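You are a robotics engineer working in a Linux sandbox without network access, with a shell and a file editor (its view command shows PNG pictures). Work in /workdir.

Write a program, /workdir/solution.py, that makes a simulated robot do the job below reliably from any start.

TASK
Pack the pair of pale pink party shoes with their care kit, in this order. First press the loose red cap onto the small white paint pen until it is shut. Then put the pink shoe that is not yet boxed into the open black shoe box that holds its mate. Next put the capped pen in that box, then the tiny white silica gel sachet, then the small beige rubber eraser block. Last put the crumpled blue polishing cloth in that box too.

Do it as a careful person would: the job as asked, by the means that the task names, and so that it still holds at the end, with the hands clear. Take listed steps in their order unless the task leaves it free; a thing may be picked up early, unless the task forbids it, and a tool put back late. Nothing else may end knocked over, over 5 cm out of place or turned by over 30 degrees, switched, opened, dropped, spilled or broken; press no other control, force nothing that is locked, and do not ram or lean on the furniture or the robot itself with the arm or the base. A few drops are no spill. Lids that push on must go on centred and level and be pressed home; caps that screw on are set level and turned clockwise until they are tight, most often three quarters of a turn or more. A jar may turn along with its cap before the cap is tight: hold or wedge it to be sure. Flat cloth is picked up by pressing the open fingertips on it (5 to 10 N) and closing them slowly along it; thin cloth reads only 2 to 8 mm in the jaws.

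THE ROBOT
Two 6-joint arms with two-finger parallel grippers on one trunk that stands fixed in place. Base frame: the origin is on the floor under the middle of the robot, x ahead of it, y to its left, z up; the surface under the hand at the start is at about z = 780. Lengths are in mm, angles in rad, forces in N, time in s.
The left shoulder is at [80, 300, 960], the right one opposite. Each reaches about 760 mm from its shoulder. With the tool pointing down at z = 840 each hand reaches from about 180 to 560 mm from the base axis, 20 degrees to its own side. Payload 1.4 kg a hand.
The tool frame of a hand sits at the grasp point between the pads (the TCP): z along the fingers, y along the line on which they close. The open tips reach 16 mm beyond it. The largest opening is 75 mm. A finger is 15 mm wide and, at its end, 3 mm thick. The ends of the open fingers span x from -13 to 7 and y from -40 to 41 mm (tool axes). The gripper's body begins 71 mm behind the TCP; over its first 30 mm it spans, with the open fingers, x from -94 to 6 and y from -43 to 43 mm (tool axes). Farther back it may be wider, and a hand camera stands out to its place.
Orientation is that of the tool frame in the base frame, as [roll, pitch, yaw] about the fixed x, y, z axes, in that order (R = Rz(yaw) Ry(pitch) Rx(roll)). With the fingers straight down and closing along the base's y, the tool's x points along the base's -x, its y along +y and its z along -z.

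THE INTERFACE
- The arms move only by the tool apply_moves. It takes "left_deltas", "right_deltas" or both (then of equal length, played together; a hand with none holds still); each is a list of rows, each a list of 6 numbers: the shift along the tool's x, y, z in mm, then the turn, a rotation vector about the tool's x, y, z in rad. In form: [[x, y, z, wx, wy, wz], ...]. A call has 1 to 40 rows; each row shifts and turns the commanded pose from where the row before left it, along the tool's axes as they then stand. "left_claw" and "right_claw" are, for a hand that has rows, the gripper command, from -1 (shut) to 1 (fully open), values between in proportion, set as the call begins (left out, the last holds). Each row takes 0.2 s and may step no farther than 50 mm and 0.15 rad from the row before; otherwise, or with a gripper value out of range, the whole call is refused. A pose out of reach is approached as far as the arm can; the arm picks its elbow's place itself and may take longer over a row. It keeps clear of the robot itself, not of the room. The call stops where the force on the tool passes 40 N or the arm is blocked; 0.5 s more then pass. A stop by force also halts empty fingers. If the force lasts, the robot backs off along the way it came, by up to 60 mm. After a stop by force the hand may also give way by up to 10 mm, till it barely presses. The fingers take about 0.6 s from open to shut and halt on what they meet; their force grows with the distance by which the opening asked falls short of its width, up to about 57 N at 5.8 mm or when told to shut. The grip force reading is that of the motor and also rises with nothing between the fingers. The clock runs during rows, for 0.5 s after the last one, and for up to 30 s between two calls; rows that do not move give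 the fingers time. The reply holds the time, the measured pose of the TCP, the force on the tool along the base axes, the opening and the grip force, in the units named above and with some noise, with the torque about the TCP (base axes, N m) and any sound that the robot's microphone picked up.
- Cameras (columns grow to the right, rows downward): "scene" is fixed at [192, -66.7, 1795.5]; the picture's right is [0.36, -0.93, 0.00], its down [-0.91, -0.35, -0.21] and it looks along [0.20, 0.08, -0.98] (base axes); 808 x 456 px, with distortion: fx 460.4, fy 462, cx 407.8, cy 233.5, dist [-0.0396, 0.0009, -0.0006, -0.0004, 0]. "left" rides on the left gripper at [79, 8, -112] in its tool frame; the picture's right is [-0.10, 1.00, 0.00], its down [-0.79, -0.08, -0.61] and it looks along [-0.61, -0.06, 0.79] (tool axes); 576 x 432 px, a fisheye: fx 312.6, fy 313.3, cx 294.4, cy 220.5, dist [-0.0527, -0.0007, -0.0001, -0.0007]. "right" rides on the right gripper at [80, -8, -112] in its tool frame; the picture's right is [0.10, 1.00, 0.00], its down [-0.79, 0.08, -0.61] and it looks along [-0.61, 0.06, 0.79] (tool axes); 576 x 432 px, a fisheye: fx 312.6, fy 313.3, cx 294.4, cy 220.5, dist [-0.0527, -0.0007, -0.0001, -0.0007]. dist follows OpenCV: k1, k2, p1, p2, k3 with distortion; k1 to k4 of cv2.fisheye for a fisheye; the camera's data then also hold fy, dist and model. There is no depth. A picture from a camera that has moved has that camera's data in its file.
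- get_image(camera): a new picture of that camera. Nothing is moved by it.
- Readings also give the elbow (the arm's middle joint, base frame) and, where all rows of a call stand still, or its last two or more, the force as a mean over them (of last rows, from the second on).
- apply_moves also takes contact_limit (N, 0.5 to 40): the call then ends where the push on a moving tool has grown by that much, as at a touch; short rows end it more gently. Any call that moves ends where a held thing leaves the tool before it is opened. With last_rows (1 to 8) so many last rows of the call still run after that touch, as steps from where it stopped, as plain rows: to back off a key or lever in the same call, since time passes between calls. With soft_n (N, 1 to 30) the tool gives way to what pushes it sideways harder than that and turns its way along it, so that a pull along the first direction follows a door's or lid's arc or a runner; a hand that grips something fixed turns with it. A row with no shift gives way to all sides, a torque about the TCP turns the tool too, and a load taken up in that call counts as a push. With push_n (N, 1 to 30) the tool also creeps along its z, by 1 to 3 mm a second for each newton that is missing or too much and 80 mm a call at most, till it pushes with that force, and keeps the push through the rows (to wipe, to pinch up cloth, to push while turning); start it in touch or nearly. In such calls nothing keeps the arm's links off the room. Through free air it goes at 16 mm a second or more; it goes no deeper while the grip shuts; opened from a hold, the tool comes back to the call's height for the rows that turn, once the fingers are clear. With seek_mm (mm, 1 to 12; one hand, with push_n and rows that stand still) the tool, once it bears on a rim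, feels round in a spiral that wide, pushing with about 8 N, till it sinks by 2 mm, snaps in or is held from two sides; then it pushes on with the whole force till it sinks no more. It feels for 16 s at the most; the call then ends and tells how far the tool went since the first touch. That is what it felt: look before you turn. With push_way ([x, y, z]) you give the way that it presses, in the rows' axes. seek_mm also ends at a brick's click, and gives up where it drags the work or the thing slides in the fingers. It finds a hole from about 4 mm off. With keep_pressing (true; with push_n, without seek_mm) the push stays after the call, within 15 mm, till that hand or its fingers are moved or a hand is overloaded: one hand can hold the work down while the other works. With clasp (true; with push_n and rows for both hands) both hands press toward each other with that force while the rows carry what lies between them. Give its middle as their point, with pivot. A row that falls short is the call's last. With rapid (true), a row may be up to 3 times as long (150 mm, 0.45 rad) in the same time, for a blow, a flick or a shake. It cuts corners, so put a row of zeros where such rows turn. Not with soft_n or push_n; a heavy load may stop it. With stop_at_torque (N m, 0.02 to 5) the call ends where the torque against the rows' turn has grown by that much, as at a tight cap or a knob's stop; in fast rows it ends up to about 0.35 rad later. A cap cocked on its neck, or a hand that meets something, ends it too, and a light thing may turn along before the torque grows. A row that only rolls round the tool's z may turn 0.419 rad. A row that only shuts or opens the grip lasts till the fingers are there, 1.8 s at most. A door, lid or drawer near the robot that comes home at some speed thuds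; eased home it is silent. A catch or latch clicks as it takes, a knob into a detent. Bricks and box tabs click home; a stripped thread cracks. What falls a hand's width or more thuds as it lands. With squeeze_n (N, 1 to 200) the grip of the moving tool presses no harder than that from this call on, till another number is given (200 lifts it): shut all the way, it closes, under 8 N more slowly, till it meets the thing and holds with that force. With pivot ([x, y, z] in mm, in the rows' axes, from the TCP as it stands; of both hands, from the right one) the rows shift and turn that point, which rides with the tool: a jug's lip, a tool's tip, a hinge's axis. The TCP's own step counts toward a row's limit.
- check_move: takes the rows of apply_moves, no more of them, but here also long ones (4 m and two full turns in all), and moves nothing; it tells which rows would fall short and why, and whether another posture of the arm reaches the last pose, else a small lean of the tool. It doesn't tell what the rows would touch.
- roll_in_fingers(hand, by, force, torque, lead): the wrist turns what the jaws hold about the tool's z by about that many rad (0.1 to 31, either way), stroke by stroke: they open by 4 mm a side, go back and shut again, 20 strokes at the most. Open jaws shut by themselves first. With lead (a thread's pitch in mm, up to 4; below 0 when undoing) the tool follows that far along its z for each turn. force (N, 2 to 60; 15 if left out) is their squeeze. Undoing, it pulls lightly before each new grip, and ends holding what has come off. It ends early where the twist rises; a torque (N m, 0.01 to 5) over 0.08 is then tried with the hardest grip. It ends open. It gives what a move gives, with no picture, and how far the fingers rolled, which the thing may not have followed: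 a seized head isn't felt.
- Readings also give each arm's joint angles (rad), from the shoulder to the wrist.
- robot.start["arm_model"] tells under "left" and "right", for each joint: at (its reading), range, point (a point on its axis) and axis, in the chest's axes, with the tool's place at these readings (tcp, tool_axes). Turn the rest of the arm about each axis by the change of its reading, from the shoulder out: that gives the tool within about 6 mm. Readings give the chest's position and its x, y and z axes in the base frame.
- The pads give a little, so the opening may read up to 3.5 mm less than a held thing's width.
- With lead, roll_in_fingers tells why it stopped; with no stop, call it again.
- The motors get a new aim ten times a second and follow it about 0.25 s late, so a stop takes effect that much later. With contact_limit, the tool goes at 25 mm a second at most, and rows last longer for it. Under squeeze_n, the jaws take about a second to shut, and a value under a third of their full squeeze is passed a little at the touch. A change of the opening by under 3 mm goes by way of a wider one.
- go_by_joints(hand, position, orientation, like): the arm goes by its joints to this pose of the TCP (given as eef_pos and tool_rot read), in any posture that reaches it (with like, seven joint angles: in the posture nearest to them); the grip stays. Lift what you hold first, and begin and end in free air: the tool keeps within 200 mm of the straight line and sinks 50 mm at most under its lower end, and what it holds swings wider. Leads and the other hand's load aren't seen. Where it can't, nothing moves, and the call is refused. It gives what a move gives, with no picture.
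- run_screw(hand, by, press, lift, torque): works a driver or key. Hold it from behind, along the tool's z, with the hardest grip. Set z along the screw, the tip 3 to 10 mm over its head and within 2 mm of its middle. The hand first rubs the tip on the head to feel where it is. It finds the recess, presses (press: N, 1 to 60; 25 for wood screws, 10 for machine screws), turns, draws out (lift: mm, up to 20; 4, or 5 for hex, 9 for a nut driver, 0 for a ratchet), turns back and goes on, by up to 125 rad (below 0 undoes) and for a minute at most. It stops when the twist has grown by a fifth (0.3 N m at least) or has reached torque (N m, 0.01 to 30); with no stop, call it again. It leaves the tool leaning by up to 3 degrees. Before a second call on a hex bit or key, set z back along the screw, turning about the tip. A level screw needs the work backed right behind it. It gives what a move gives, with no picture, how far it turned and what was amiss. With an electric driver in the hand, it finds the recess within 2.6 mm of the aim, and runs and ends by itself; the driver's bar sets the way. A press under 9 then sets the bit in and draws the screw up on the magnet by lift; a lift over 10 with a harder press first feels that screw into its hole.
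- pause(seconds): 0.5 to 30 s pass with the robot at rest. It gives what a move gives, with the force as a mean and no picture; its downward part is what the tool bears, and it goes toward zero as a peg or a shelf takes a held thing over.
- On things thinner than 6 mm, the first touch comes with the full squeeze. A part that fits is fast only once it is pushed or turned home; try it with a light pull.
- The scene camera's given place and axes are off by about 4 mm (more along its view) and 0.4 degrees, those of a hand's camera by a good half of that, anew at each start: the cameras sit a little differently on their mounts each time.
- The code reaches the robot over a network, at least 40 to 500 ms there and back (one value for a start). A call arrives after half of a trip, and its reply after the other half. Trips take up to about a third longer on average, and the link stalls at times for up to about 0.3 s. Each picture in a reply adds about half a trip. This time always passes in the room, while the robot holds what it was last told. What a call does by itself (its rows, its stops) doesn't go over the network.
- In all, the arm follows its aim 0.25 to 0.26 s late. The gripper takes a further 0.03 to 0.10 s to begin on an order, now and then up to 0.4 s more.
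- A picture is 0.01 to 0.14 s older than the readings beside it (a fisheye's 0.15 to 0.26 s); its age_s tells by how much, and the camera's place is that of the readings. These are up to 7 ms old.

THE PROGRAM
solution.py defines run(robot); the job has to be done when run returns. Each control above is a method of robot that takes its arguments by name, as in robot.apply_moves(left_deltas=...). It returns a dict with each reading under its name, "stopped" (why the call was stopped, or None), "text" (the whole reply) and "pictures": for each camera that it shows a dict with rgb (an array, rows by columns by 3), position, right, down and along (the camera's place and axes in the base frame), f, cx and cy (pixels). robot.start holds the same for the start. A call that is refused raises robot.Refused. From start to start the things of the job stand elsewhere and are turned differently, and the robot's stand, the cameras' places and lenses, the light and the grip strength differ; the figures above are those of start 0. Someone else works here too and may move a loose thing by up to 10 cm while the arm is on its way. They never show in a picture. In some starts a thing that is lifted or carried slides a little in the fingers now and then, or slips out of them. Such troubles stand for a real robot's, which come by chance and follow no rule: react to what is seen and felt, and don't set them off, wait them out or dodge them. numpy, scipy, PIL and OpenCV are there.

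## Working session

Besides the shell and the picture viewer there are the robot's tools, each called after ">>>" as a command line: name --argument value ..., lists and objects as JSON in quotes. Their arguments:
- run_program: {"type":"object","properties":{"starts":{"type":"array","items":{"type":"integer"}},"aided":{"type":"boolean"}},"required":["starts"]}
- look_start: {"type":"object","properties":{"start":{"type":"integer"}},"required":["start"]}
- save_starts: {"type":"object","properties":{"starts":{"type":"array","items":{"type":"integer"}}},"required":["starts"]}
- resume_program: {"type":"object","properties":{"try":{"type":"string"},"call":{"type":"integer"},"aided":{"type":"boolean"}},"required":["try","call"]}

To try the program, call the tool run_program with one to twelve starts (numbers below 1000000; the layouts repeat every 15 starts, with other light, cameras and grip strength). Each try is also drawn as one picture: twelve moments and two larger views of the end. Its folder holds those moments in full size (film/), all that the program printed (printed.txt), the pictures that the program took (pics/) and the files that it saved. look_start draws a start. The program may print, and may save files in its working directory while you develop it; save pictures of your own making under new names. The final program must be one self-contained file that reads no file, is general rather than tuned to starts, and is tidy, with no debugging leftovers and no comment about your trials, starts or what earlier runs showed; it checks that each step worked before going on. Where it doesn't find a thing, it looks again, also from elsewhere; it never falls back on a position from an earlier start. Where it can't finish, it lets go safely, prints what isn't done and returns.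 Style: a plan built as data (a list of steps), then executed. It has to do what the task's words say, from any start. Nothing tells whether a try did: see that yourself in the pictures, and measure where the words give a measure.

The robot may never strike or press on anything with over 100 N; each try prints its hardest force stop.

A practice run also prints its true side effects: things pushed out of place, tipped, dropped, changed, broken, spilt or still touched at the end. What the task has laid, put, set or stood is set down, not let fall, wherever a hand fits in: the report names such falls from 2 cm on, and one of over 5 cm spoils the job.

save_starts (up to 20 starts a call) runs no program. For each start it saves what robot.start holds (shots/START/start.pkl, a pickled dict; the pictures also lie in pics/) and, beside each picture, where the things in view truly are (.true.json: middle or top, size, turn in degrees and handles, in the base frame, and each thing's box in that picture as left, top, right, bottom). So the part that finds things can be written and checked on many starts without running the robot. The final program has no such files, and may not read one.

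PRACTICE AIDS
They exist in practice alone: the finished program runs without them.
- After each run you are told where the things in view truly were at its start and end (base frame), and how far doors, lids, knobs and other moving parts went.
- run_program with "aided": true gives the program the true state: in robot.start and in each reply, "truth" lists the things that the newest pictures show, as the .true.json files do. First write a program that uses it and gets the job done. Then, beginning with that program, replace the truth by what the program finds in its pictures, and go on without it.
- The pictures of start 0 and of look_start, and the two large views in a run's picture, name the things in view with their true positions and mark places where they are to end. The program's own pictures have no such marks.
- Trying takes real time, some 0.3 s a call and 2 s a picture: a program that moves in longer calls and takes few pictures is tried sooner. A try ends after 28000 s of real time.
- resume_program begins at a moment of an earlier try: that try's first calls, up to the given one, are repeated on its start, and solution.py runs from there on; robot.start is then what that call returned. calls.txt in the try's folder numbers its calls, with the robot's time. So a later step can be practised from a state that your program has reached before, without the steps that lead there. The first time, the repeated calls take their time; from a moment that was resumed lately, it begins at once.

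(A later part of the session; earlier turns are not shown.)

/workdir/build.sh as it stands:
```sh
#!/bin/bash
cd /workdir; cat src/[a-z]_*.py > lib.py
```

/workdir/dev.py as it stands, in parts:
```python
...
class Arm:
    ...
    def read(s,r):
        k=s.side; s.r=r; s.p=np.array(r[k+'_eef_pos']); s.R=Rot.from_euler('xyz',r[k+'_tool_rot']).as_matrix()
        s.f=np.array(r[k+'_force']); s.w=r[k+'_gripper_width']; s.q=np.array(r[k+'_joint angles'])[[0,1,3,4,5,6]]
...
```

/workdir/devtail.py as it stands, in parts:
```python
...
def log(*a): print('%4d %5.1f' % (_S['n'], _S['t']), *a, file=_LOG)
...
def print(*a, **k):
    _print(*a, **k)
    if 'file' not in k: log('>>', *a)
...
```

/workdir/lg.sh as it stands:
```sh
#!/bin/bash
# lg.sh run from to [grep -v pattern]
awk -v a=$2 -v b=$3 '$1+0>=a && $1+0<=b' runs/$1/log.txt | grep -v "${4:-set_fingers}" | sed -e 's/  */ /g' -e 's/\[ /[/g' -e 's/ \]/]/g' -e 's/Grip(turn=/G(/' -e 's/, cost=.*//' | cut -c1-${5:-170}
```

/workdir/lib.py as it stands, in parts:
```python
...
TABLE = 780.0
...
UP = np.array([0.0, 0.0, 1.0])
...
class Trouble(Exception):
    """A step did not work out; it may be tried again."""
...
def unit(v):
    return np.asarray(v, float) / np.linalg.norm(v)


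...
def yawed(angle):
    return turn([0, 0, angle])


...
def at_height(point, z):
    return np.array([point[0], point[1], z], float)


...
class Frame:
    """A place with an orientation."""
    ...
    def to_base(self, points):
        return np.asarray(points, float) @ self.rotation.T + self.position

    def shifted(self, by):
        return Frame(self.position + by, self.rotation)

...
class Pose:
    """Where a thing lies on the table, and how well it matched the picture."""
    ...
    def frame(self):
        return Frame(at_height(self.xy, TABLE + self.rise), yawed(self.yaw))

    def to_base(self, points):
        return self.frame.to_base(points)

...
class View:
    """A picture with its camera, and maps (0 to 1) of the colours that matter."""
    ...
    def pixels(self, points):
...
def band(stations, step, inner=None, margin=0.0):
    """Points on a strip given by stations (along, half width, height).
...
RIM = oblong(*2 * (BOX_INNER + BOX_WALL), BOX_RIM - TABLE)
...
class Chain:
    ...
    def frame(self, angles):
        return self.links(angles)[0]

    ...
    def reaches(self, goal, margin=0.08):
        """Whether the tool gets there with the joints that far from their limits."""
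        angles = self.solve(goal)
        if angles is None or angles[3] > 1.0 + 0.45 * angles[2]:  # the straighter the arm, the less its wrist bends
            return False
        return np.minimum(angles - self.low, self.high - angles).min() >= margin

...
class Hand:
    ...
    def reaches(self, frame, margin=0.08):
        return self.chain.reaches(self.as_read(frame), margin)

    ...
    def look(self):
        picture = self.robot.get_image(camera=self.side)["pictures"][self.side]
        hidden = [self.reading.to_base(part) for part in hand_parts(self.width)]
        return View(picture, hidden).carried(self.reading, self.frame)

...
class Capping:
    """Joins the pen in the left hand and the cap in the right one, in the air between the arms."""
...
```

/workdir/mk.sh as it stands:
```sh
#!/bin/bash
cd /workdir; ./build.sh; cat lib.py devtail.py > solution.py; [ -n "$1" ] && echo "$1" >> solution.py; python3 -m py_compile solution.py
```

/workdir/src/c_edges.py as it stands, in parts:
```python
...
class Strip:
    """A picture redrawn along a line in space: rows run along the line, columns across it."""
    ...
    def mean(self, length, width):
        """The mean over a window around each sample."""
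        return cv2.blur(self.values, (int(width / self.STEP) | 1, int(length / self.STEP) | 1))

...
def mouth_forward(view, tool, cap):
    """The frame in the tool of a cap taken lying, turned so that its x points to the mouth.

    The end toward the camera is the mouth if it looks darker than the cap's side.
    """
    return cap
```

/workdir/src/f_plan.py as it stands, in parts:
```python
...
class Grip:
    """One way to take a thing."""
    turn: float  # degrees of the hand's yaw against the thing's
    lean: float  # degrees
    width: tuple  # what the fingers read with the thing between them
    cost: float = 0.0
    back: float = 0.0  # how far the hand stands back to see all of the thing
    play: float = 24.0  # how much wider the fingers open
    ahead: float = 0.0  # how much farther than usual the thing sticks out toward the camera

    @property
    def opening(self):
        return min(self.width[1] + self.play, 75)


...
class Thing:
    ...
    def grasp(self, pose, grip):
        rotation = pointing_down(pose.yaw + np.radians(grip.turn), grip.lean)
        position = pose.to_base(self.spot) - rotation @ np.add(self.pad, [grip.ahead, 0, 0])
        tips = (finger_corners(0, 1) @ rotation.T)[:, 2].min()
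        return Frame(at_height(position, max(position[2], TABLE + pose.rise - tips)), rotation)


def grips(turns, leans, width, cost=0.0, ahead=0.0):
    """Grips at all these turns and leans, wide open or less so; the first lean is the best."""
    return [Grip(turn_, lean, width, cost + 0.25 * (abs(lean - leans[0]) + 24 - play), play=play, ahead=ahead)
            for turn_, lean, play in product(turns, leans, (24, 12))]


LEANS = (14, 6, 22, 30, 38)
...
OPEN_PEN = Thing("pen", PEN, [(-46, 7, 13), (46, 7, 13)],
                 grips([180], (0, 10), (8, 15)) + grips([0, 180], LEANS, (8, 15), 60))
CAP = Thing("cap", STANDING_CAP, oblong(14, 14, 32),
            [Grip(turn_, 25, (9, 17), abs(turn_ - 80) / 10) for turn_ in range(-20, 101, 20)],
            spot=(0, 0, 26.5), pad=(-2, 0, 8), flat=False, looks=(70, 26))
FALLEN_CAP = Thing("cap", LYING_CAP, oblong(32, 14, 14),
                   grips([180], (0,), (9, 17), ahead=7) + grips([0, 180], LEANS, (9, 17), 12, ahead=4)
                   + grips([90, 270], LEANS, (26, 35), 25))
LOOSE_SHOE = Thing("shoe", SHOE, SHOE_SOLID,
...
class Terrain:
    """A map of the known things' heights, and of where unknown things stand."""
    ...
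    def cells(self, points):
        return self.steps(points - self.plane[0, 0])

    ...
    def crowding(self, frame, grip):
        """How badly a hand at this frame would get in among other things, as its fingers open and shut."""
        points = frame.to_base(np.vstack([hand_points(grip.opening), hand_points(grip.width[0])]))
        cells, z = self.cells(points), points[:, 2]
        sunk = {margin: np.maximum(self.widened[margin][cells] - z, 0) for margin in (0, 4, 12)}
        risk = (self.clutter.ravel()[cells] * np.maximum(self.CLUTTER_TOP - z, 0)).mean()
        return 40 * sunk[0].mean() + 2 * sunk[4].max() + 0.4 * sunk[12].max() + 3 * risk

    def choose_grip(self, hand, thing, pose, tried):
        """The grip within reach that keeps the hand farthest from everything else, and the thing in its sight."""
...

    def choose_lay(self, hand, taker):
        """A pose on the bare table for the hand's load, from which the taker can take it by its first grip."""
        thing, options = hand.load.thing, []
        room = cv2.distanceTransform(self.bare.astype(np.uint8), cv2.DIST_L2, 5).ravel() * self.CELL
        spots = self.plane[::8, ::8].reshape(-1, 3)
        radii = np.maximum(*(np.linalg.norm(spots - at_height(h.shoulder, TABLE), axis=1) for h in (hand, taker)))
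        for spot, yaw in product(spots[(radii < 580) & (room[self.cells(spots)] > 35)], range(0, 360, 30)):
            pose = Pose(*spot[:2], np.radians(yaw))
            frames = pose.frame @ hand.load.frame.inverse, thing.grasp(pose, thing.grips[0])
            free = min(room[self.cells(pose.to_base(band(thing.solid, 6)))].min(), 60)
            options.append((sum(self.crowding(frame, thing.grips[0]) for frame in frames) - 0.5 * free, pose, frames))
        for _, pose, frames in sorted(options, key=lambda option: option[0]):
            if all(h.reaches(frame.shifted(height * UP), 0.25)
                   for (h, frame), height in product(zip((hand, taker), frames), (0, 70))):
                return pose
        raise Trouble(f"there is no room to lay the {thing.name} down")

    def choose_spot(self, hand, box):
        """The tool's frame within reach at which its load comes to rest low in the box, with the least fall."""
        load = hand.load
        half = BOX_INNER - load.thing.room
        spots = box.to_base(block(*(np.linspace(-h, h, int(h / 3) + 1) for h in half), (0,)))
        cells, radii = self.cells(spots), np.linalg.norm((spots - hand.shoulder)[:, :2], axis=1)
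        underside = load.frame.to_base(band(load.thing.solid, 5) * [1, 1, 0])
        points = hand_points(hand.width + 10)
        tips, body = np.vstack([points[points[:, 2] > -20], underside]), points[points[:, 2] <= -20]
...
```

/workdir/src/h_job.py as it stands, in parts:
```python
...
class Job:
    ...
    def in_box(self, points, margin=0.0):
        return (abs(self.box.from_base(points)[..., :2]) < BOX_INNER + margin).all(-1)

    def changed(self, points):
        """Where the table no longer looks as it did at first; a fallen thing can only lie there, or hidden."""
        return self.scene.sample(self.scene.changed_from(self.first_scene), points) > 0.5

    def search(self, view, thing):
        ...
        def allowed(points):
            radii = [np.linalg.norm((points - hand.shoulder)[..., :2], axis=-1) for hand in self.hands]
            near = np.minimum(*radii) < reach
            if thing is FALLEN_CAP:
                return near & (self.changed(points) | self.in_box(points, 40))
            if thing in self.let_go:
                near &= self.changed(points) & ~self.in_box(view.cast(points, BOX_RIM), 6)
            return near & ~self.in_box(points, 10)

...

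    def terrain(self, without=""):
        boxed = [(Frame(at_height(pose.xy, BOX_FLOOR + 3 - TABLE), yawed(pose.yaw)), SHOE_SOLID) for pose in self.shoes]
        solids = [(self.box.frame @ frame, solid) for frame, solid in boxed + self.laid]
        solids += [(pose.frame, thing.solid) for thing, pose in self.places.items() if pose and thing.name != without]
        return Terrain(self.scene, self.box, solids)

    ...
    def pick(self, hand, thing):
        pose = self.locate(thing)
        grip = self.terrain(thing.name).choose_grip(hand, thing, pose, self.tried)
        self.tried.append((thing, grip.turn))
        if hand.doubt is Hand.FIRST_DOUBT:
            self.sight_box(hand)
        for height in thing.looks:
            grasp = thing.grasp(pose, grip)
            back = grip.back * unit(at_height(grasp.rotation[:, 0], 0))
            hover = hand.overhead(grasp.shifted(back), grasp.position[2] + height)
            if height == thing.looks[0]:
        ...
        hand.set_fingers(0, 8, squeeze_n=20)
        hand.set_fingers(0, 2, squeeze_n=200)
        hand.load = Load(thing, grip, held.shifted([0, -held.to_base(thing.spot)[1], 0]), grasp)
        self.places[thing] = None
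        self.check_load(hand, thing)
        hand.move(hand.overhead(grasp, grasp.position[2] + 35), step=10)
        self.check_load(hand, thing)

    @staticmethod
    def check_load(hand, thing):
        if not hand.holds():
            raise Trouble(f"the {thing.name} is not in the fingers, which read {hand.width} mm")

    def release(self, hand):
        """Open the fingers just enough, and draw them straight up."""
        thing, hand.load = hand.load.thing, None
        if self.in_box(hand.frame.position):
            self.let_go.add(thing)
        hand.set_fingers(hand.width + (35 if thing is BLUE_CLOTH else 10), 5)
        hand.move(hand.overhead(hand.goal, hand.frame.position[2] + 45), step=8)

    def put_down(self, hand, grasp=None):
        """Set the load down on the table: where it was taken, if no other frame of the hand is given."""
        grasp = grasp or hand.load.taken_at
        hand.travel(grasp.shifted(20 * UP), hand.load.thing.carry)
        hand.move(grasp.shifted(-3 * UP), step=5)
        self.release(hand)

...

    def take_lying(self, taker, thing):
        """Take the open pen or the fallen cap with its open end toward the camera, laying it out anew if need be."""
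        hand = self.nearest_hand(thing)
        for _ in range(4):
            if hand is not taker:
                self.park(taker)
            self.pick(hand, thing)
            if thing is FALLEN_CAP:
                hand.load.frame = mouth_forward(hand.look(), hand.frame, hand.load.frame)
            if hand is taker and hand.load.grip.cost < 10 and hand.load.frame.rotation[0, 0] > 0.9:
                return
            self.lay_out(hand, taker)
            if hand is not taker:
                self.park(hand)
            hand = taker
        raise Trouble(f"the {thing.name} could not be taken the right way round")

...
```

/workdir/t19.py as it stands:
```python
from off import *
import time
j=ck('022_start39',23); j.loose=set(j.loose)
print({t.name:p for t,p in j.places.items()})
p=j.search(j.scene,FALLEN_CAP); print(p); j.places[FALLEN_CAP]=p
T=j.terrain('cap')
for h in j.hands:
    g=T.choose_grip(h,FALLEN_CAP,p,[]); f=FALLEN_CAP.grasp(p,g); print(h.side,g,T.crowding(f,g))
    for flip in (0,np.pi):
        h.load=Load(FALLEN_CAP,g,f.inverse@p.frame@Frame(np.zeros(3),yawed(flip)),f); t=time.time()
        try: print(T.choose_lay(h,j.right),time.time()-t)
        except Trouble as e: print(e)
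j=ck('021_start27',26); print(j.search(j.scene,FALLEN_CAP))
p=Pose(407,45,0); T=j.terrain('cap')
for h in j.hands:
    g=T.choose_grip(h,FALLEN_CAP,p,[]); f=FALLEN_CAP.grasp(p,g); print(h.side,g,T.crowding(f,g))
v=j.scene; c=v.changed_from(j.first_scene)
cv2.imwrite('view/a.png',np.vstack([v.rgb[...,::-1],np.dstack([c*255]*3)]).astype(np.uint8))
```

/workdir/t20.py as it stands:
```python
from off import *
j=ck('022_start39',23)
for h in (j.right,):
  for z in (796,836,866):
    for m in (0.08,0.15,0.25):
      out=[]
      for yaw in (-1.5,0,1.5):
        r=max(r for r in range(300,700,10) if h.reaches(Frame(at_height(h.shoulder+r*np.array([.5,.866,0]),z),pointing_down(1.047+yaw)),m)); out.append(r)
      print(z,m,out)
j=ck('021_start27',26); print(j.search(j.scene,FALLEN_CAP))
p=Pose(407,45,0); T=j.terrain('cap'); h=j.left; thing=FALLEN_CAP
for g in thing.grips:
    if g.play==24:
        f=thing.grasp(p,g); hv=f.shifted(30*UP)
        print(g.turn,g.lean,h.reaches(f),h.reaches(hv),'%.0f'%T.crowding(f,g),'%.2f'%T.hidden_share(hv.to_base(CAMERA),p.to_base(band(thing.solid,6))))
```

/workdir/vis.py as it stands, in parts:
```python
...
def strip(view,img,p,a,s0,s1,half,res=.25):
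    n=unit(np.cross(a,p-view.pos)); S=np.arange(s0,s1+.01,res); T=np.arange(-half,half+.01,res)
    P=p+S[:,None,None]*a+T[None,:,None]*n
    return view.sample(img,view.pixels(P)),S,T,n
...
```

```bash
cd /workdir; python3 - <<'EOF'
def sub(path, old, new, count=1):
    s=open(path).read(); assert s.count(old)>=1, (path, old); open(path,'w').write(s.replace(old,new,count))
sub('src/f_plan.py','''    ahead: float = 0.0  # how much farther than usual the thing sticks out toward the camera
''','''    ahead: float = 0.0  # how much farther than usual the thing sticks out toward the camera
    spare: bool = False  # good only for laying the thing down elsewhere
''')
sub('src/f_plan.py','cost=0.0, ahead=0.0):','cost=0.0, **fields):')
sub('src/f_plan.py','play=play, ahead=ahead)','play=play, **fields)')
sub('src/f_plan.py','LEANS, (8, 15), 60))','LEANS, (8, 15), 60, spare=True))')
sub('src/f_plan.py','''grips([180], (0,), (9, 17), ahead=7) + grips([0, 180], LEANS, (9, 17), 12, ahead=4)
                   + grips([90, 270], LEANS, (26, 35), 25))''','''grips([180], (0, 10), (9, 17), ahead=7) + grips([0, 180], LEANS, (9, 17), 20, spare=True)
                   + grips([90, 270], LEANS, (26, 35), 30, spare=True))''')
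s=open('src/f_plan.py').read()
a=s.index('    def choose_lay('); b=s.index('    def choose_spot(')
s=s[:a]+'''    def choose_lay(self, hand, taker):
        """A pose on the bare table for the hand's load, in which the taker can take it by a proper grip."""
        load, options = hand.load, []
        room = cv2.distanceTransform(self.bare.astype(np.uint8), cv2.DIST_L2, 5).ravel() * self.CELL
        spots = self.plane[::5, ::5].reshape(-1, 3)
        radii = np.maximum(*(np.linalg.norm(spots - at_height(h.shoulder, TABLE), axis=1) for h in (hand, taker)))
        for spot, yaw in product(spots[(radii < 540) & (room[self.cells(spots)] > 24)], range(0, 360, 20)):
            pose = Pose(*spot[:2], np.radians(yaw))
            free = min(room[self.cells(pose.to_base(band(load.thing.solid, 6)))].min(), 60)
            laying = pose.frame @ load.frame.inverse
            cost = self.crowding(laying, load.grip) - 0.5 * free + 0.02 * np.linalg.norm(spot - hand.frame.position)
            for grip in (grip for grip in load.thing.grips if not grip.spare and free > 12):
                taking = load.thing.grasp(pose, grip)
                options.append((cost + grip.cost + self.crowding(taking, grip), pose, laying, taking))
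        for _, pose, laying, taking in sorted(options, key=lambda option: option[0]):
            beyond = 15 * unit(at_height(taking.position - taker.shoulder, 0))
            if hand.reaches(laying, 0.2) and taker.reaches(taking.shifted(beyond + 30 * UP), 0.25):
                return pose
        raise Trouble(f"there is no room to lay the {load.thing.name} down")

'''+s[b:]
open('src/f_plan.py','w').write(s)
sub('src/h_job.py','hand.load.grip.cost < 10 and','not hand.load.grip.spare and')
sub('src/h_job.py','''                return near & (self.changed(points) | self.in_box(points, 40))''','''                near &= np.linalg.norm(points - Capping.MEETINGS[CAP], axis=-1) < 380
                return near & (self.changed(points) | self.in_box(points, 40))''')
sub('src/h_job.py','''    def terrain(self, without=""):
''','''    def terrain(self, without="", box_shut=False):
''')
sub('src/h_job.py','''        return Terrain(self.scene, self.box, solids)''','''        return Terrain(self.scene, self.box, solids + [(self.box.frame, RIM)] * box_shut)''')
sub('src/h_job.py','''        grip = self.terrain(thing.name).choose_grip(hand, thing, pose, self.tried)''','''        terrain = self.terrain(thing.name, box_shut=not self.in_box(pose.frame.position))
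        grip = terrain.choose_grip(hand, thing, pose, self.tried)''')
EOF
./build.sh; sed -i "s/j.terrain('cap')/j.terrain('cap',True)/" t19.py t20.py; python3 t19.py | tail -n +2 | sed 's/np.float64//g'
```

```text
Pose(x=(328.0), y=(163.25), yaw=(1.9619916096508483), score=0.8768887519836426, rise=0.0)
left Grip(turn=180, lean=10, width=(9, 17), cost=5.5, back=0.0, play=12, ahead=7, spare=False) 1.2607689879511328
Pose(x=(290.0), y=(140.0), yaw=(4.1887902047863905), score=0.0, rise=0.0) 0.18007278442382812
Pose(x=(290.0), y=(140.0), yaw=(4.886921905584122), score=0.0, rise=0.0) 0.18680119514465332
right Grip(turn=0, lean=14, width=(9, 17), cost=20.0, back=0.0, play=24, ahead=0.0, spare=True) 23.582355948711612
Pose(x=(310.0), y=(-240.0), yaw=(4.886921905584122), score=0.0, rise=0.0) 1.2725534439086914
Pose(x=(330.0), y=(-260.0), yaw=(3.839724354387525), score=0.0, rise=0.0) 1.107757806777954
None
left Grip(turn=270, lean=38, width=(26, 35), cost=39.0, back=0.0, play=12, ahead=0.0, spare=True) 284.94514039272184
right Grip(turn=90, lean=6, width=(26, 35), cost=35.0, back=0.0, play=12, ahead=0.0, spare=True) 384.66425324097156
```

```bash
cd /workdir; ./mk.sh "
RESUME=('022_start39',23)
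_n=[0]
def mouth_forward(view, tool, cap):
    _n[0]+=1
    pickle.dump((view._raw, view.position, view.axes, tool.position, tool.rotation, cap.position, cap.rotation), open('mouth%d.pkl'%_n[0],'wb'))
    log('mouth', cap.position, cap.rotation[:,0])
    return cap @ Frame(np.zeros(3), yawed(np.pi)) if _n[0]==2 else cap
def EXPERIMENT(job):
    job.loose.add(FALLEN_CAP); job.survey(); job.take_cap()
"
```

```text
(no output)
```

>>> resume_program --try "022_start39" --call 23 --aided true

```text
start 39: the program ran to its end; ended at 171 s after 52 calls; force stops 0; side effects: touch pen/cap is still touched; picture: runs/023_start39/film.png
truly, at the start (base frame, mm): paint pen middle [345.0, 188.0, 786.0], turned -88.0 degrees; right party shoe middle [344.0, -153.0, 834.0], turned 88.0 degrees; open shoe box top [411.0, -7.0, 783.0], turned -92.0 degrees; silica gel sachet middle [585.0, 283.0, 781.0], turned -39.0 degrees; crepe eraser middle [525.0, 199.0, 788.0], turned -23.0 degrees; polishing cloth middle [700.0, -157.0, 788.0], its own corners [[702.0, -78.0, 803.0], [617.0, -189.0, 781.0], [664.0, -202.0, 791.0], [763.0, -151.0, 799.0]], 94% lying open; shoe brush middle [372.0, -328.0, 796.0], turned 20.0 degrees; worn insole middle [398.0, -363.0, 790.0], its own corners [[316.0, -345.0, 793.0], [298.0, -389.0, 790.0], [489.0, -353.0, 791.0], [494.0, -335.0, 786.0]], 100% lying open; pink right shoe ankle chain middle [388.0, -185.0, 827.0], turned to 0.0 degrees (shut -70.0, open 70.0); short end of the ankle strap middle [445.0, -168.0, 866.0]; suede brush middle [464.0, -386.0, 790.0], turned 16.0 degrees; foam half insole middle [503.0, -246.0, 784.0], its own corners [[454.0, -213.0, 784.0], [434.0, -250.0, 784.0], [555.0,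 -281.0, 784.0], [569.0, -243.0, 784.0]], 100% lying open; ankle strap middle [412.0, -133.0, 841.0]; pen cap middle [310.0, 171.0, 796.0], turned -90.0 degrees; hollow toe form middle [291.0, -151.0, 801.0], turned 88.0 degrees; shoe box lid middle [382.0, -514.0, 850.0], turned -95.0 degrees
truly, at the end (base frame, mm): paint pen middle [339.0, 197.0, 786.0], turned -88.0 degrees; right party shoe middle [344.0, -152.0, 834.0], turned 88.0 degrees; open shoe box top [412.0, -9.0, 783.0], turned -92.0 degrees; silica gel sachet middle [585.0, 283.0, 781.0], turned -39.0 degrees; crepe eraser middle [525.0, 199.0, 788.0], turned -23.0 degrees; polishing cloth middle [700.0, -157.0, 788.0], its own corners [[702.0, -78.0, 803.0], [617.0, -189.0, 781.0], [664.0, -202.0, 791.0], [763.0, -151.0, 799.0]], 94% lying open; pen cap middle [312.0, -223.0, 814.0], turned -177.0 degrees; hollow toe form middle [290.0, -150.0, 801.0], turned 88.0 degrees; pink right shoe ankle chain middle [388.0, -185.0, 827.0], turned to 0.0 degrees (shut -70.0, open 70.0); ankle strap middle [413.0, -132.0, 840.0]; shoe brush middle [372.0, -328.0, 796.0], turned 20.0 degrees; short end of the ankle strap middle [446.0, -165.0, 865.0]; pink left shoe ankle chain middle [356.0, -70.0, 831.0], turned to -1.1 degrees (shut -70.0, open 70.0); ankle strap middle [336.0, -59.0, 847.0]; worn insole middle [398.0, -363.0, 790.0], its own corners [[316.0, -345.0, 793.0], [298.0, -389.0, 790.0], [489.0, -353.0, 791.0], [494.0, -335.0, 786.0]], 100% lying open; lid of the front GOLD EU 36 box middle [339.0, 552.0, 938.0], turned -89.0 degrees
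truly, parts that move: pink right shoe ankle chain turns from -70 (shut) to 70 (open) degrees: 0 at the start, 0 to 0 on the way, 0 at the end; pink left shoe ankle chain turns from -70 (shut) to 70 (open) degrees: 0 at the start, -1.1 to 0.2 on the way, -1.1 at the end
```

```bash
cd /workdir; ./lg.sh 023_start39 0 200 "set_fingers\| move \| place "; ls runs/023_start39 runs/023_start39/pics; cat > t21.py <<'EOF'
from off import *
import sys,glob
ims=[]
for f in sorted(sum((glob.glob(f'runs/{r}/mouth*.pkl') for r in sys.argv[1:]),[])):
    raw,pos,axes,tp,tr,cp,cr=pickle.load(open(f,'rb')); v=View(raw); v.position,v.axes=pos,axes
    tool=Frame(tp,tr); cap=tool@Frame(cp,cr); c=v.pixels(tool.to_base([10,0,8])).astype(int)
    im=cv2.resize(np.asarray(raw['rgb'])[c[1]-55:c[1]+65,c[0]-50:c[0]+50],None,fx=4,fy=4,interpolation=cv2.INTER_CUBIC)
    for e in (16,-16):
        p=((v.pixels(cap.to_base([e,0,6.9]))-c+[50.5,55.5])*4).astype(int); cv2.circle(im,tuple(p.tolist()),3,(0,255,0),1)
    ims.append(im)
cv2.imwrite('view/a.png',np.hstack(ims)[...,::-1])
EOF
python3 t21.py 023_start39
```

```text
 0 47.5 T pen [339 186 786 93 90] 
 0 47.5 T shoe [344 -153 834 88 0] 
 0 47.5 T box [411 -7 783 -92 0] 
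 0 47.5 T sachet [585 283 781 -39 0] 
 0 47.5 T eraser [525 199 788 -23 0] 
 0 47.5 T cloth [700 -157 788 0 0] ([[763, -151, 799], [702, -78, 803], [617, -189, 781], [664, -202, 791]], 810.0)
 24 47.5 survey (413 -5 -2d s1.11) ['(-1 -36 -5d s0.00)'] {'eraser': '(531 201 157d s0.86)', 'cloth': '(660 -176 0d s1.00)', 'shoe': '(347 -151 178d s0.71)', 'pen': '(345
 24 47.5 choose_grip cap right G(40, lean=25, width=(9, 17)
 25 56.5 T cap [324 160 786 -157 90] 
 25 56.5 T mate [403 -45 838 -97 0] 
 25 56.5 travel r [325. 149.1 882.6] lag [-1.3 -1.8 -0.3] [-0. 0.1 0.1] w 74.9
 27 58.9 confirm (330 154 0d s0.88) -> None
 27 58.9 confirm None None
 28 65.2 travel r [281.6 -401.7 1008.8] lag [1.6 -1.7 -1.2] [-0.4 0.2 0.3] w 74.9
 28 65.2 choose_grip cap left G(180, lean=10, width=(9, 17)
 29 69.0 travel l [358.4 164.2 956.1] lag [-4.8 2.6 1.1] [0. 0.4 0.] w 74.9
 30 69.0 calibrate l True [355.5 170. 955.4] [-2.9 5.8 -0.7] [2.4 -0.3 0.8]
 31 73.1 travel l [332.4 158.3 870.9] lag [2.4 -0.2 4.1] [0.2 -0.8 0.4] w 74.9
 33 75.5 confirm (328 163 113d s0.88) -> (323 153 113d s0.88)
 33 75.5 confirm (323 152 113d s0.69) rise -3.7
 35 78.9 confirm (323 152 113d s0.69) -> (322 153 114d s0.86)
 35 78.9 confirm (321 152 113d s0.63) rise -2.9
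 38 84.4 touch_down above goal 11.7
 41 89.5 T pen [339 197 786 -88 90] 
 41 89.5 T cap [321 166 803 -156 93] 
 42 89.5 mouth [15.2 0. 29.1] [1. -0. -0.2]
 42 89.5 choose_lay (290 140 240d s0.00)
 43 97.0 T cap [290 134 811 -31 89] 
 43 97.0 travel l [294.3 145.3 833.5] lag [0.1 -2.5 2.] [-0.4 -0.1 -0.1] w 11.5
 44 98.8 T cap [289 134 789 -30 89] 
 44 98.8 release cap [288.7 137.6 779.4]
 45 100.6 T cap [287 134 786 -30 90] 
 47 107.7 travel l [279.5 399.3 1007.8] lag [-0.5 -0.7 -2.2] [0.4 0.5 0.1] w 21.6
 47 107.7 choose_grip cap right G(180, lean=10, width=(9, 17)
 48 114.0 travel r [295.5 146.2 870.6] lag [2.9 1.7 3.8] [0.6 -0.3 0.1] w 74.9
 50 116.4 confirm (290 140 240d s0.00) -> (280 155 -119d s0.87)
 50 116.4 confirm (279 155 -120d s0.75) rise -1.5
 52 119.7 confirm (279 155 -120d s0.75) -> (281 154 -122d s0.84)
 52 119.7 confirm (280 152 -120d s0.74) rise 1.6
 55 125.2 touch_down above goal 2.5
 56 127.6 T cap [282 136 788 -30 90] 
 58 130.4 T cap [281 130 806 -33 92] 
 59 130.4 mouth [7.3 0. 21.3] [1. 0. -0.2]
 59 130.4 choose_lay (310 -240 280d s0.00)
 60 140.9 T cap [305 -227 812 -167 89] 
 60 140.9 travel r [311.1 -243. 824.5] lag [0.3 0.4 2.3] [0.2 -0.5 0.3] w 12.7
 61 142.7 T cap [307 -227 790 -167 89] 
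 61 142.7 release cap [311.7 -238.4 780.3]
 62 144.3 T cap [309 -224 787 -171 90] 
 63 146.3 T cap [315 -224 786 -177 90] 
 63 146.3 choose_grip cap right G(180, lean=0, width=(9, 17)
 64 154.6 travel r [311.1 -233.6 868.9] lag [2.3 -0.5 2.9] [-0.1 -1. -0.4] w 74.6
 66 157.0 confirm (310 -240 280d s0.00) -> (313 -218 -87d s0.91)
 66 157.0 confirm (313 -217 -87d s0.72) rise -2.3
 68 160.3 confirm (313 -217 -87d s0.72) -> (313 -219 -89d s0.86)
 68 160.3 confirm (312 -218 -87d s0.71) rise -3.3
 71 165.8 touch_down above goal -0.4
 74 171.1 T cap [312 -223 814 -177 91] 
 75 171.1 mouth [7. 0. 18.6] [1. 0. 0.]
runs/023_start39:
calls.txt
ck024.pkl
ck041.pkl
ck058.pkl
ck074.pkl
film
film.png
log.txt
mouth1.pkl
mouth2.pkl
mouth3.pkl
pics
printed.txt
solution.py

runs/023_start39/pics:
031_scene.json
031_scene.png
032_scene.json
032_scene.png
036_right.json
036_right.png
040_left.json
040_left.png
044_left.json
044_left.png
047_left.json
047_left.png
056_left.json
056_left.png
067_right.json
067_right.png
069_right.json
069_right.png
078_right.json
078_right.png
087_right.json
087_right.png
089_right.json
089_right.png
097_right.json
097_right.png
```

View /workdir/view/a.png

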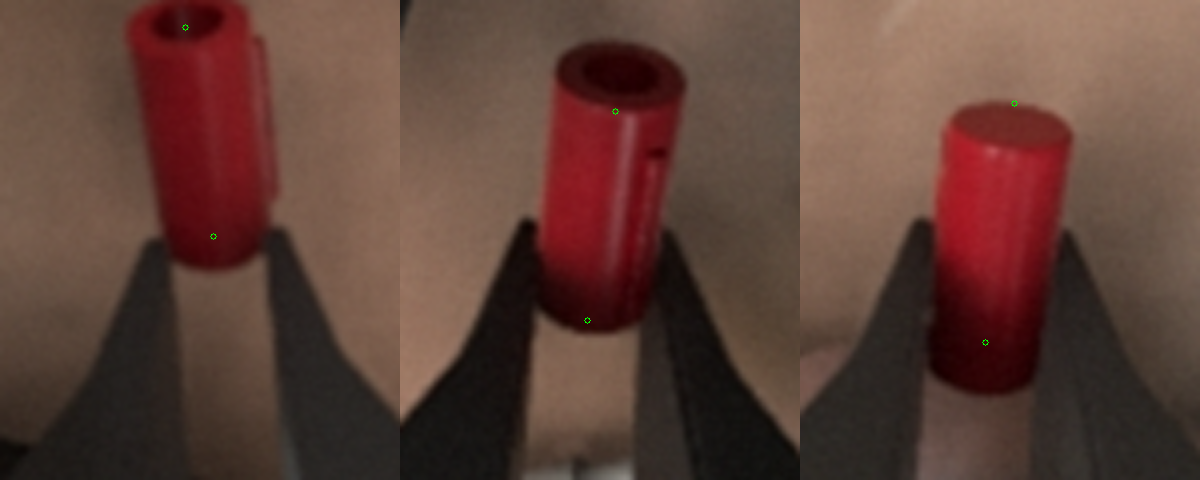

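```bash
cd /workdir; python3 - <<'EOF'
def sub(path, old, new, count=1):
    s=open(path).read(); assert s.count(old)>=1, (path, old); open(path,'w').write(s.replace(old,new,count))
s=open('src/c_edges.py').read(); s=s[:s.index('def mouth_forward')]+'''def hollowness(view, end, way):
    """How much darker the middle of the held cap's end is than its rim; next to nothing for the closed end."""
    shade, red = (Strip(view, image, end, way, (-12, 12), 9) for image in (np.log(view.rgb[..., 0] + 6), view.red))
    apart = int(5.3 / Strip.STEP)

    def rim(strip):
        return np.minimum(strip.mean(1.5, 1)[:, :-2 * apart], strip.mean(1.5, 1)[:, 2 * apart:])

    return ((rim(shade) - shade.mean(2.5, 4)[:, apart:-apart]) * (rim(red) > 0.9)).max()
'''
open('src/c_edges.py','w').write(s)
sub('src/h_job.py','''                hand.load.frame = mouth_forward(hand.look(), hand.frame, hand.load.frame)
''','''                self.tell_ends(hand)
''')
sub('src/h_job.py','''    def take_lying(self''','''    @staticmethod
    def tell_ends(hand):
        """Turn the frame of the held fallen cap so that its x points to its mouth, where one end is in sight."""
        load = hand.load
        ahead = load.frame.rotation[0, 0]
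        if abs(ahead) > 0.5:
            cap = hand.frame @ load.frame
            is_mouth = hollowness(hand.look(), cap.to_base([16 * np.sign(ahead), 0, 6.9]), cap.rotation[:, 0]) > 0.15
            if is_mouth != (ahead > 0):
                load.frame = load.frame @ Frame(np.zeros(3), yawed(np.pi))

    def take_lying(self''')
EOF
./build.sh; cat >> t21.py <<'EOF'
for f in sorted(sum((glob.glob(f'runs/{r}/mouth*.pkl') for r in sys.argv[1:]),[])):
    raw,pos,axes,tp,tr,cp,cr=pickle.load(open(f,'rb')); v=View(raw); v.position,v.axes=pos,axes
    cap=Frame(tp,tr)@Frame(cp,cr); print(hollowness(v,cap.to_base([16,0,6.9]),cap.rotation[:,0]))
EOF
python3 t21.py 023_start39; cat >> devtail.py <<'EOF'
_hol = hollowness
def hollowness(*a): r = _hol(*a); log('hollowness %.2f' % r); return r
EOF
./mk.sh "RESUME=('022_start39',23); STEPS=[0]"
```

```text
0.49803066
0.34441328
0.0058455467
```

>>> resume_program --try "022_start39" --call 23 --aided true

```text
start 39: the program ran to its end; ended at 480 s after 191 calls; force stops 0; side effects: touch pen/cap on the floor; picture: runs/024_start39/film.png
truly, at the start (base frame, mm): paint pen middle [345.0, 188.0, 786.0], turned -88.0 degrees; right party shoe middle [344.0, -153.0, 834.0], turned 88.0 degrees; open shoe box top [411.0, -7.0, 783.0], turned -92.0 degrees; silica gel sachet middle [585.0, 283.0, 781.0], turned -39.0 degrees; crepe eraser middle [525.0, 199.0, 788.0], turned -23.0 degrees; polishing cloth middle [700.0, -157.0, 788.0], its own corners [[702.0, -78.0, 803.0], [617.0, -189.0, 781.0], [664.0, -202.0, 791.0], [763.0, -151.0, 799.0]], 94% lying open; shoe brush middle [372.0, -328.0, 796.0], turned 20.0 degrees; worn insole middle [398.0, -363.0, 790.0], its own corners [[316.0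, -345.0, 793.0], [298.0, -389.0, 790.0], [489.0, -353.0, 791.0], [494.0, -335.0, 786.0]], 100% lying open; pink right shoe ankle chain middle [388.0, -185.0, 827.0], turned to 0.0 degrees (shut -70.0, open 70.0); short end of the ankle strap middle [445.0, -168.0, 866.0]; suede brush middle [464.0, -386.0, 790.0], turned 16.0 degrees; foam half insole middle [503.0, -246.0, 784.0], its own corners [[454.0, -213.0, 784.0], [434.0, -250.0, 784.0], [555.0, -281.0, 784.0], [569.0, -243.0, 784.0]], 100% lying open; ankle strap middle [412.0, -133.0, 841.0]; pen cap middle [310.0, 171.0, 796.0], turned -90.0 degrees; hollow toe form middle [291.0, -151.0, 801.0], turned 88.0 degrees; shoe box lid middle [382.0, -514.0, 850.0], turned -95.0 degrees
truly, at the end (base frame, mm): paint pen middle [339.0, 190.0, 786.0], turned -87.0 degrees; right party shoe middle [346.0, -160.0, 834.0], turned 90.0 degrees; open shoe box top [431.0, -40.0, 783.0], turned -93.0 degrees; silica gel sachet middle [585.0, 283.0, 781.0], turned -39.0 degrees; crepe eraser middle [525.0, 199.0, 788.0], turned -23.0 degrees; polishing cloth middle [700.0, -157.0, 788.0], its own corners [[702.0, -78.0, 803.0], [617.0, -189.0, 781.0], [664.0, -202.0, 791.0], [763.0, -151.0, 799.0]], 94% lying open; lid of the front GOLD EU 36 box middle [339.0, 552.0, 938.0], turned -89.0 degrees; shoe box middle [339.0, 552.0, 910.0], turned -89.0 degrees; shoe box lid middle [382.0, -514.0, 850.0], turned -95.0 degrees; shoe box lid middle [335.0, 548.0, 850.0], turned -92.0 degrees; worn insole middle [398.0, -363.0, 790.0], its own corners [[316.0, -345.0, 793.0], [298.0, -389.0, 790.0], [489.0, -353.0, 791.0], [494.0, -335.0, 786.0]], 100% lying open; shoe box middle [382.0, -514.0, 822.0], turned -95.0 degrees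; shoe brush middle [372.0, -328.0, 796.0], turned 20.0 degrees; shoe box middle [335.0, 548.0, 822.0], turned -92.0 degrees; pink right shoe ankle chain middle [391.0, -190.0, 827.0], turned to -0.2 degrees (shut -70.0, open 70.0); suede brush middle [464.0, -386.0, 790.0], turned 16.0 degrees
truly, parts that move: pink right shoe ankle chain turns from -70 (shut) to 70 (open) degrees: 0 at the start, -0.2 to 0 on the way, -0.2 at the end; pink left shoe ankle chain turns from -70 (shut) to 70 (open) degrees: 0 at the start, 0 to 1.3 on the way, 1.2 at the end
press the cap onto the pen: the cap is not to be seen
press the cap onto the pen: the cap is not in the fingers, which read 0.0 mm
press the cap onto the pen: the cap is not in the fingers, which read 0.0 mm
press the cap onto the pen: the cap is not to be seen
press the cap onto the pen: the cap is not to be seen
press the cap onto the pen: the cap is not to be seen
FAILED: press the cap onto the pen
```

```bash
cd /workdir; ./lg.sh 024_start39 26 110 "set_fingers\|survey"
```

```text
 26 56.2 confirm (330 154 0d s0.89) -> None
 26 56.2 confirm None None
 26 56.2 >> press the cap onto the pen: the cap is not to be seen
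 29 61.1 move r [326.1 149.7 949.9] lag [-0.2 -1.2 4.9] [0.6 -0.1 0.2] w 74.9
 30 66.7 travel r [282.3 -401.5 1008.4] lag [2.3 -1.5 -1.6] [-0.5 0.1 0.2] w 74.9
 31 67.8 move l [281.1 400.2 1008.2] lag [1.1 0.2 -1.8] [0.3 -0.1 -0.1] w 74.9
 32 67.8 choose_grip cap right G(0, lean=25, width=(9, 17)
 33 76.5 travel r [324. 154.3 891.9] lag [-0.8 0. 9.] [0.9 0. 0.3] w 74.9
 34 79.0 place r [325.5 153.5 884.3] lag [0.7 -0.8 1.4] [-0. -0.2 0.1] w 74.9
 35 79.0 confirm (330 154 0d s0.89) -> None
 35 79.0 confirm None None
 36 85.2 travel r [282.6 -401.6 1009.4] lag [2.6 -1.6 -0.6] [-0.3 0.1 -0.1] w 74.9
 36 85.2 choose_grip cap left G(180, lean=10, width=(9, 17)
 37 89.1 travel l [360. 164.3 955.8] lag [-3.2 2.7 0.8] [0.1 0.2 -0.1] w 74.9
 38 89.1 calibrate l True [356.8 170.6 955.] [-3.2 6.3 -0.8] [2.3 -0.3 0.6]
 39 93.2 travel l [330.9 159. 870.2] lag [0.8 0.5 3.4] [-0.1 -0.6 0.4] w 74.9
 40 95.6 place l [328.5 159.1 866.2] lag [-1.6 0.6 -0.6] [0.3 0.2 -0.3] w 74.9
 41 95.6 confirm (328 163 113d s0.87) -> (323 152 114d s0.88)
 41 95.6 confirm (322 151 113d s0.68) rise -3.4
 42 98.8 place l [322.5 147.9 822.5] lag [-2. 1.4 -0.9] [0.4 0.2 0.1] w 74.9
 43 98.8 confirm (322 151 113d s0.68) -> (321 152 114d s0.86)
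 43 98.8 confirm (321 151 113d s0.64) rise -2.9
 44 101.8 place l [324.1 146.1 813.8] lag [1.3 -0.4 7.9] [-0.4 -0.5 -0.1] w 40.8
 45 103.2 move l [324.2 145.8 812.1] lag [1.4 -0.7 18.2] [-0.7 -0.4 -0.2] w 40.8
 46 104.4 move l [324.3 144.7 810.3] lag [1.5 -1.8 22.4] [-1.4 -0. -0.4] w 40.8
 46 104.4 touch_down above goal 13.4
 47 108.6 T box [413 -10 782 -92 0] 
 47 108.6 T cap [319 159 788 -157 90] 
 49 112.0 T pen [339 190 786 -87 90] 
 49 112.0 T cap [319 165 805 -151 92] 
 49 112.0 move l [319.9 146.5 825.5] lag [-2.9 0. -3.4] [0.2 0.8 -0.4] w 12.2
 50 112.0 hollowness 0.51
 50 112.0 choose_lay (290 140 240d s0.00)
 51 119.3 T cap [289 130 815 -31 90] 
 51 119.3 travel l [293.7 143.2 835.8] lag [0.2 -3.3 2.6] [-0.7 -0.2 -0.1] w 12.2
 52 121.1 T cap [290 130 793 -31 90] 
 52 121.1 move l [294.2 143.5 813.5] lag [0.7 -3. 3.3] [-0.6 -0.1 0.] w 12.2
 52 121.1 release cap [290.8 136.6 780.4]
 53 122.9 T cap [290 125 786 -24 90] 
 54 125.0 move l [290.1 145.9 852.8] lag [-3.4 -0.6 -4.1] [-0. 0.6 -0.2] w 22.3
 55 129.8 travel l [280.5 399.3 1008.3] lag [0.5 -0.7 -1.7] [0.5 0.5 0.1] w 22.3
 55 129.8 choose_grip cap right G(180, lean=10, width=(9, 17)
 56 136.1 travel r [291.3 143.6 871.] lag [-1.3 -0.9 4.2] [0.5 -0.1 0.] w 74.9
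 57 138.5 place r [292.7 144.9 870.7] lag [0.1 0.4 3.9] [0.1 -0.2 0.2] w 74.9
 58 138.5 confirm (290 140 240d s0.00) -> (282 145 -113d s0.85)
 58 138.5 confirm (283 147 -114d s0.74) rise -5.0
 59 141.9 place r [285.3 150.9 822.4] lag [0.5 -0.9 0.6] [-0.1 -0.2 0.2] w 74.9
 60 141.9 confirm (283 147 -114d s0.74) -> (281 150 -140d s0.47)
 60 141.9 confirm (280 148 -132d s0.29) rise -2.0
 61 145.2 place r [282.7 151.2 808.3] lag [-0.4 -0.4 1.5] [-0.1 -0.1 0.2] w 40.8
 62 146.6 move r [283.9 154.3 804.5] lag [0.8 2.7 9.7] [0.7 -0.5 0.1] w 40.8
 63 147.8 move r [284. 154.3 804.1] lag [0.9 2.7 15.3] [0.8 -0.4 0.2] w 40.8
 63 147.8 touch_down above goal 6.3
 64 150.2 T cap [275 123 786 5 90] 
 65 151.2 >> press the cap onto the pen: the cap is not in the fingers, which read 0.0 mm
 68 157.1 move r [273. 127.7 936.7] lag [0.6 -2.4 -8.3] [-1. 0.2 0.1] w 12.0
 69 162.7 travel r [283.5 -402.7 1009.3] lag [3.5 -2.7 -0.7] [-0.5 0.1 0.3] w 12.0
 70 163.8 move l [281.5 400.1 1009.4] lag [1.5 0.1 -0.6] [0.1 0. 0.1] w 34.3
 71 163.8 choose_grip cap right G(-20, lean=25, width=(9, 17)
 72 172.5 travel r [272.7 133.4 886.2] lag [-0.4 -1.2 3.3] [0.2 0.1 0.2] w 74.9
 73 175.1 place r [272.2 134.9 880.2] lag [-0.9 0.3 -2.7] [-0. -0.1 0.3] w 74.9
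 74 175.1 confirm (278 133 0d s0.94) -> None
 74 175.1 confirm None None
 75 181.5 travel r [282.6 -401.4 1008.6] lag [2.6 -1.4 -1.4] [-0.5 0.1 0.2] w 74.9
 75 181.5 choose_grip cap left G(180, lean=14, width=(9, 17)
 76 186.6 travel l [281.7 128.6 872.1] lag [1.8 0.2 5.2] [-0.1 -0.8 0.1] w 74.9
 77 189.0 place l [280.3 128.2 866.8] lag [0.4 -0.2 -0.1] [0.1 -0.1 -0.] w 74.9
 78 189.0 confirm (280 126 94d s0.86) -> (271 112 97d s0.81)
 78 189.0 confirm (271 113 96d s0.78) rise -0.7
 79 192.3 place l [270.4 114.3 825.4] lag [-0.1 -0.6 -0.8] [0.2 -0. 0.2] w 74.9
 80 192.3 confirm (271 113 96d s0.78) -> (270 115 97d s0.75)
 80 192.3 confirm (269 111 95d s0.69) rise -1.7
 81 195.2 T mate [406 -48 838 -97 0] 
 81 195.2 place l [275.1 113.7 818.7] lag [6. 0. 11.5] [-0.1 -1.6 0.6] w 40.8
 82 196.6 T box [418 -21 782 -90 0] 
 82 196.6 T mate [410 -56 838 -96 0] 
 82 196.6 move l [280. 108.3 810.8] lag [10.9 -5.4 15.6] [-1.2 -2.4 0.4] w 40.8
 83 197.8 move l [280.3 108. 809.2] lag [11.2 -5.7 20.] [-1.5 -2.6 0.5] w 40.8
 83 197.8 touch_down above goal 11.0
 84 204.8 T box [420 -28 783 -91 0] 
 84 204.8 T cap [284 123 787 10 90] 
 84 204.8 T mate [411 -61 838 -97 0] 
 85 205.9 T shoe [346 -159 834 90 0] 
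 85 205.9 T box [431 -40 782 -93 0] 
 85 205.9 T cap [242 199 782 -1 127] 
 85 205.9 T mate [419 -72 838 -99 0] 
 85 205.9 >> press the cap onto the pen: the cap is not in the fingers, which read 0.0 mm
 86 207.9 !! apply_moves None ['heard: thud']
 88 210.3 move r [280.8 -401. 1008.7] lag [0.8 -1. -1.3] [-0.1 0.2 0.2] w 74.9
 89 213.4 move l [267.2 113.6 939.1] lag [-1.9 -0.1 -5.9] [0.4 0.7 -0.1] w 12.0
 90 218.0 travel l [279.4 397.2 1008.6] lag [-0.6 -2.8 -1.4] [-0.3 -0.3 -0.5] w 12.0
 92 224.5 travel l [374.6 137.2 1000.6] lag [0.1 -0. 0.6] [-0.1 -0.2 -0.] w 74.9
 94 228.5 travel l [281.4 399.6 1009.5] lag [1.4 -0.4 -0.5] [0. 0.5 -0.] w 74.9
 95 231.8 travel l [315.6 229.6 999.3] lag [-3.9 0.4 -0.7] [0.1 0.3 -0.] w 74.9
 97 235.3 travel l [283.3 398.7 1007.5] lag [3.3 -1.3 -2.5] [0.3 0.2 -0.1] w 74.9
 98 238.4 travel l [450. 226.9 1002.1] lag [0.1 0.4 2.1] [-0.1 -0.5 -0.1] w 74.9
 100 241.8 travel l [282.6 399.1 1010.2] lag [2.6 -0.9 0.2] [0.3 -0. -0.1] w 74.9
 101 245.0 travel r [369.5 -200.2 1001.3] lag [0.4 -0.7 1.3] [0.2 -0.1 0.] w 74.9
 103 248.8 travel r [281.9 -401.5 1009.3] lag [1.9 -1.5 -0.7] [-0.3 0.4 0.2] w 74.9
 104 251.4 travel r [290.3 -291.7 999.5] lag [1.8 -1.8 -0.5] [0. 0.2 -0.] w 74.9
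 106 254.4 travel r [280. -400.6 1009.2] lag [-0. -0.6 -0.8] [-0.3 0.1 0.4] w 74.9
 107 257.0 travel r [434.2 -302.3 1001.8] lag [-0. -2.3 1.8] [0.1 -0.8 -0.3] w 74.9
 109 260.0 travel r [281.9 -400.2 1009.8] lag [1.9 -0.2 -0.2] [-0.1 0.5 0.3] w 74.9
 110 263.7 travel l [374.3 136.5 1000.8] lag [-0.2 -0.7 0.8] [-0.2 -0.6 -0.2] w 74.9
```

```bash
cd /workdir; ls runs/024_start39/film runs/024_start39/pics | head -80 | tr '\n' ' '; sed -n 40,50p runs/024_start39/calls.txt | cut -c1-200
```

```text
runs/024_start39/film: 00_47s.png 01_59s.png 02_85s.png 03_104s.png 04_139s.png 05_164s.png 06_208s.png 07_245s.png 08_305s.png 09_362s.png 10_438s.png 11_480s.png  runs/024_start39/pics: 032_scene.json 032_scene.png 036_right.json 036_right.png 044_scene.json 044_scene.png 048_right.json 048_right.png 052_left.json 052_left.png 056_left.json 056_left.png 059_left.json 059_left.png 068_left.json 068_left.png 079_right.json 079_right.png 081_right.json 081_right.png 094_scene.json 094_scene.png 098_right.json 098_right.png 103_left.json 103_left.png 105_left.json 105_left.png 118_scene.json 118_scene.png 120_left.json 120_left.png 124_left.json 124_left.png 127_left.json 127_left.png 131_right.json 131_right.png 134_right.json 134_right.png 137_right.json 137_right.png 141_left.json 141_left.png 144_left.json 144_left.png 148_left.json 148_left.png 151_right.json 151_right.png 155_right.json 155_right.png 158_right.json 158_right.png 164_scene.json 164_scene.png 166_left.json 166_left.png 169_left.json 169_left.png 173_left.json 173_left.png 176_right.json 176_right.png 179_right.json 40 95.6 s apply_moves
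41 95.7 s get_image
42 98.8 s apply_moves
43 99.0 s get_image
44 101.8 s apply_moves
45 103.2 s apply_moves
46 104.4 s apply_moves
47 108.6 s apply_moves
48 110.2 s apply_moves
49 112.0 s apply_moves
50 112.1 s get_image
```

View /workdir/runs/024_start39/film.png

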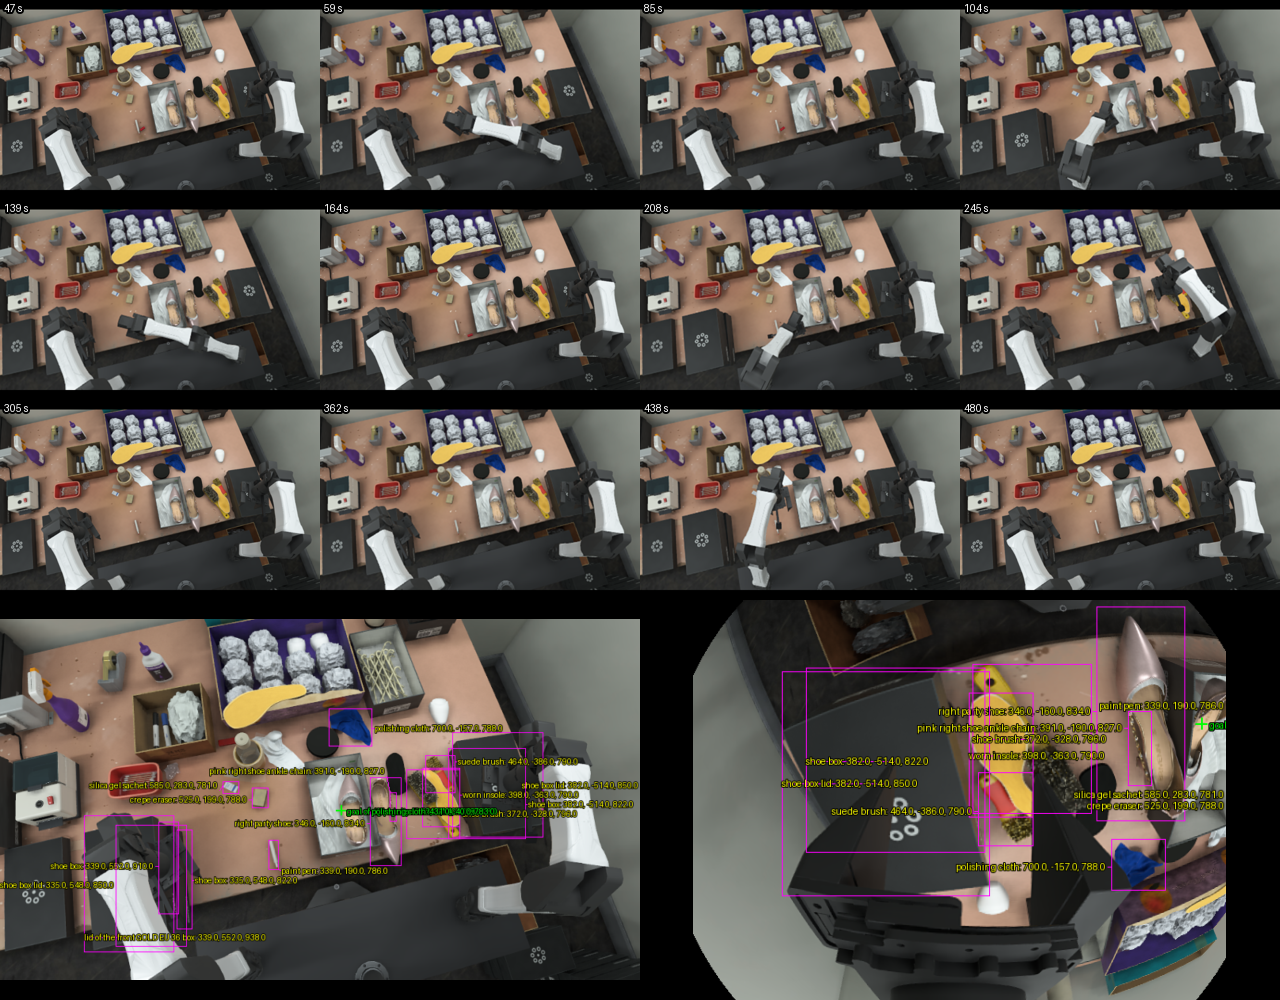

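```bash
cd /workdir; python3 - <<'EOF'
import cv2,numpy as np
ims=[cv2.imread(f'runs/024_start39/pics/{n}.png') for n in ('059_left','068_left','081_right','105_left')]
cv2.imwrite('view/a.png',np.vstack([np.hstack(ims[:2]),np.hstack(ims[2:])]))
EOF
```

```text
(no output)
```

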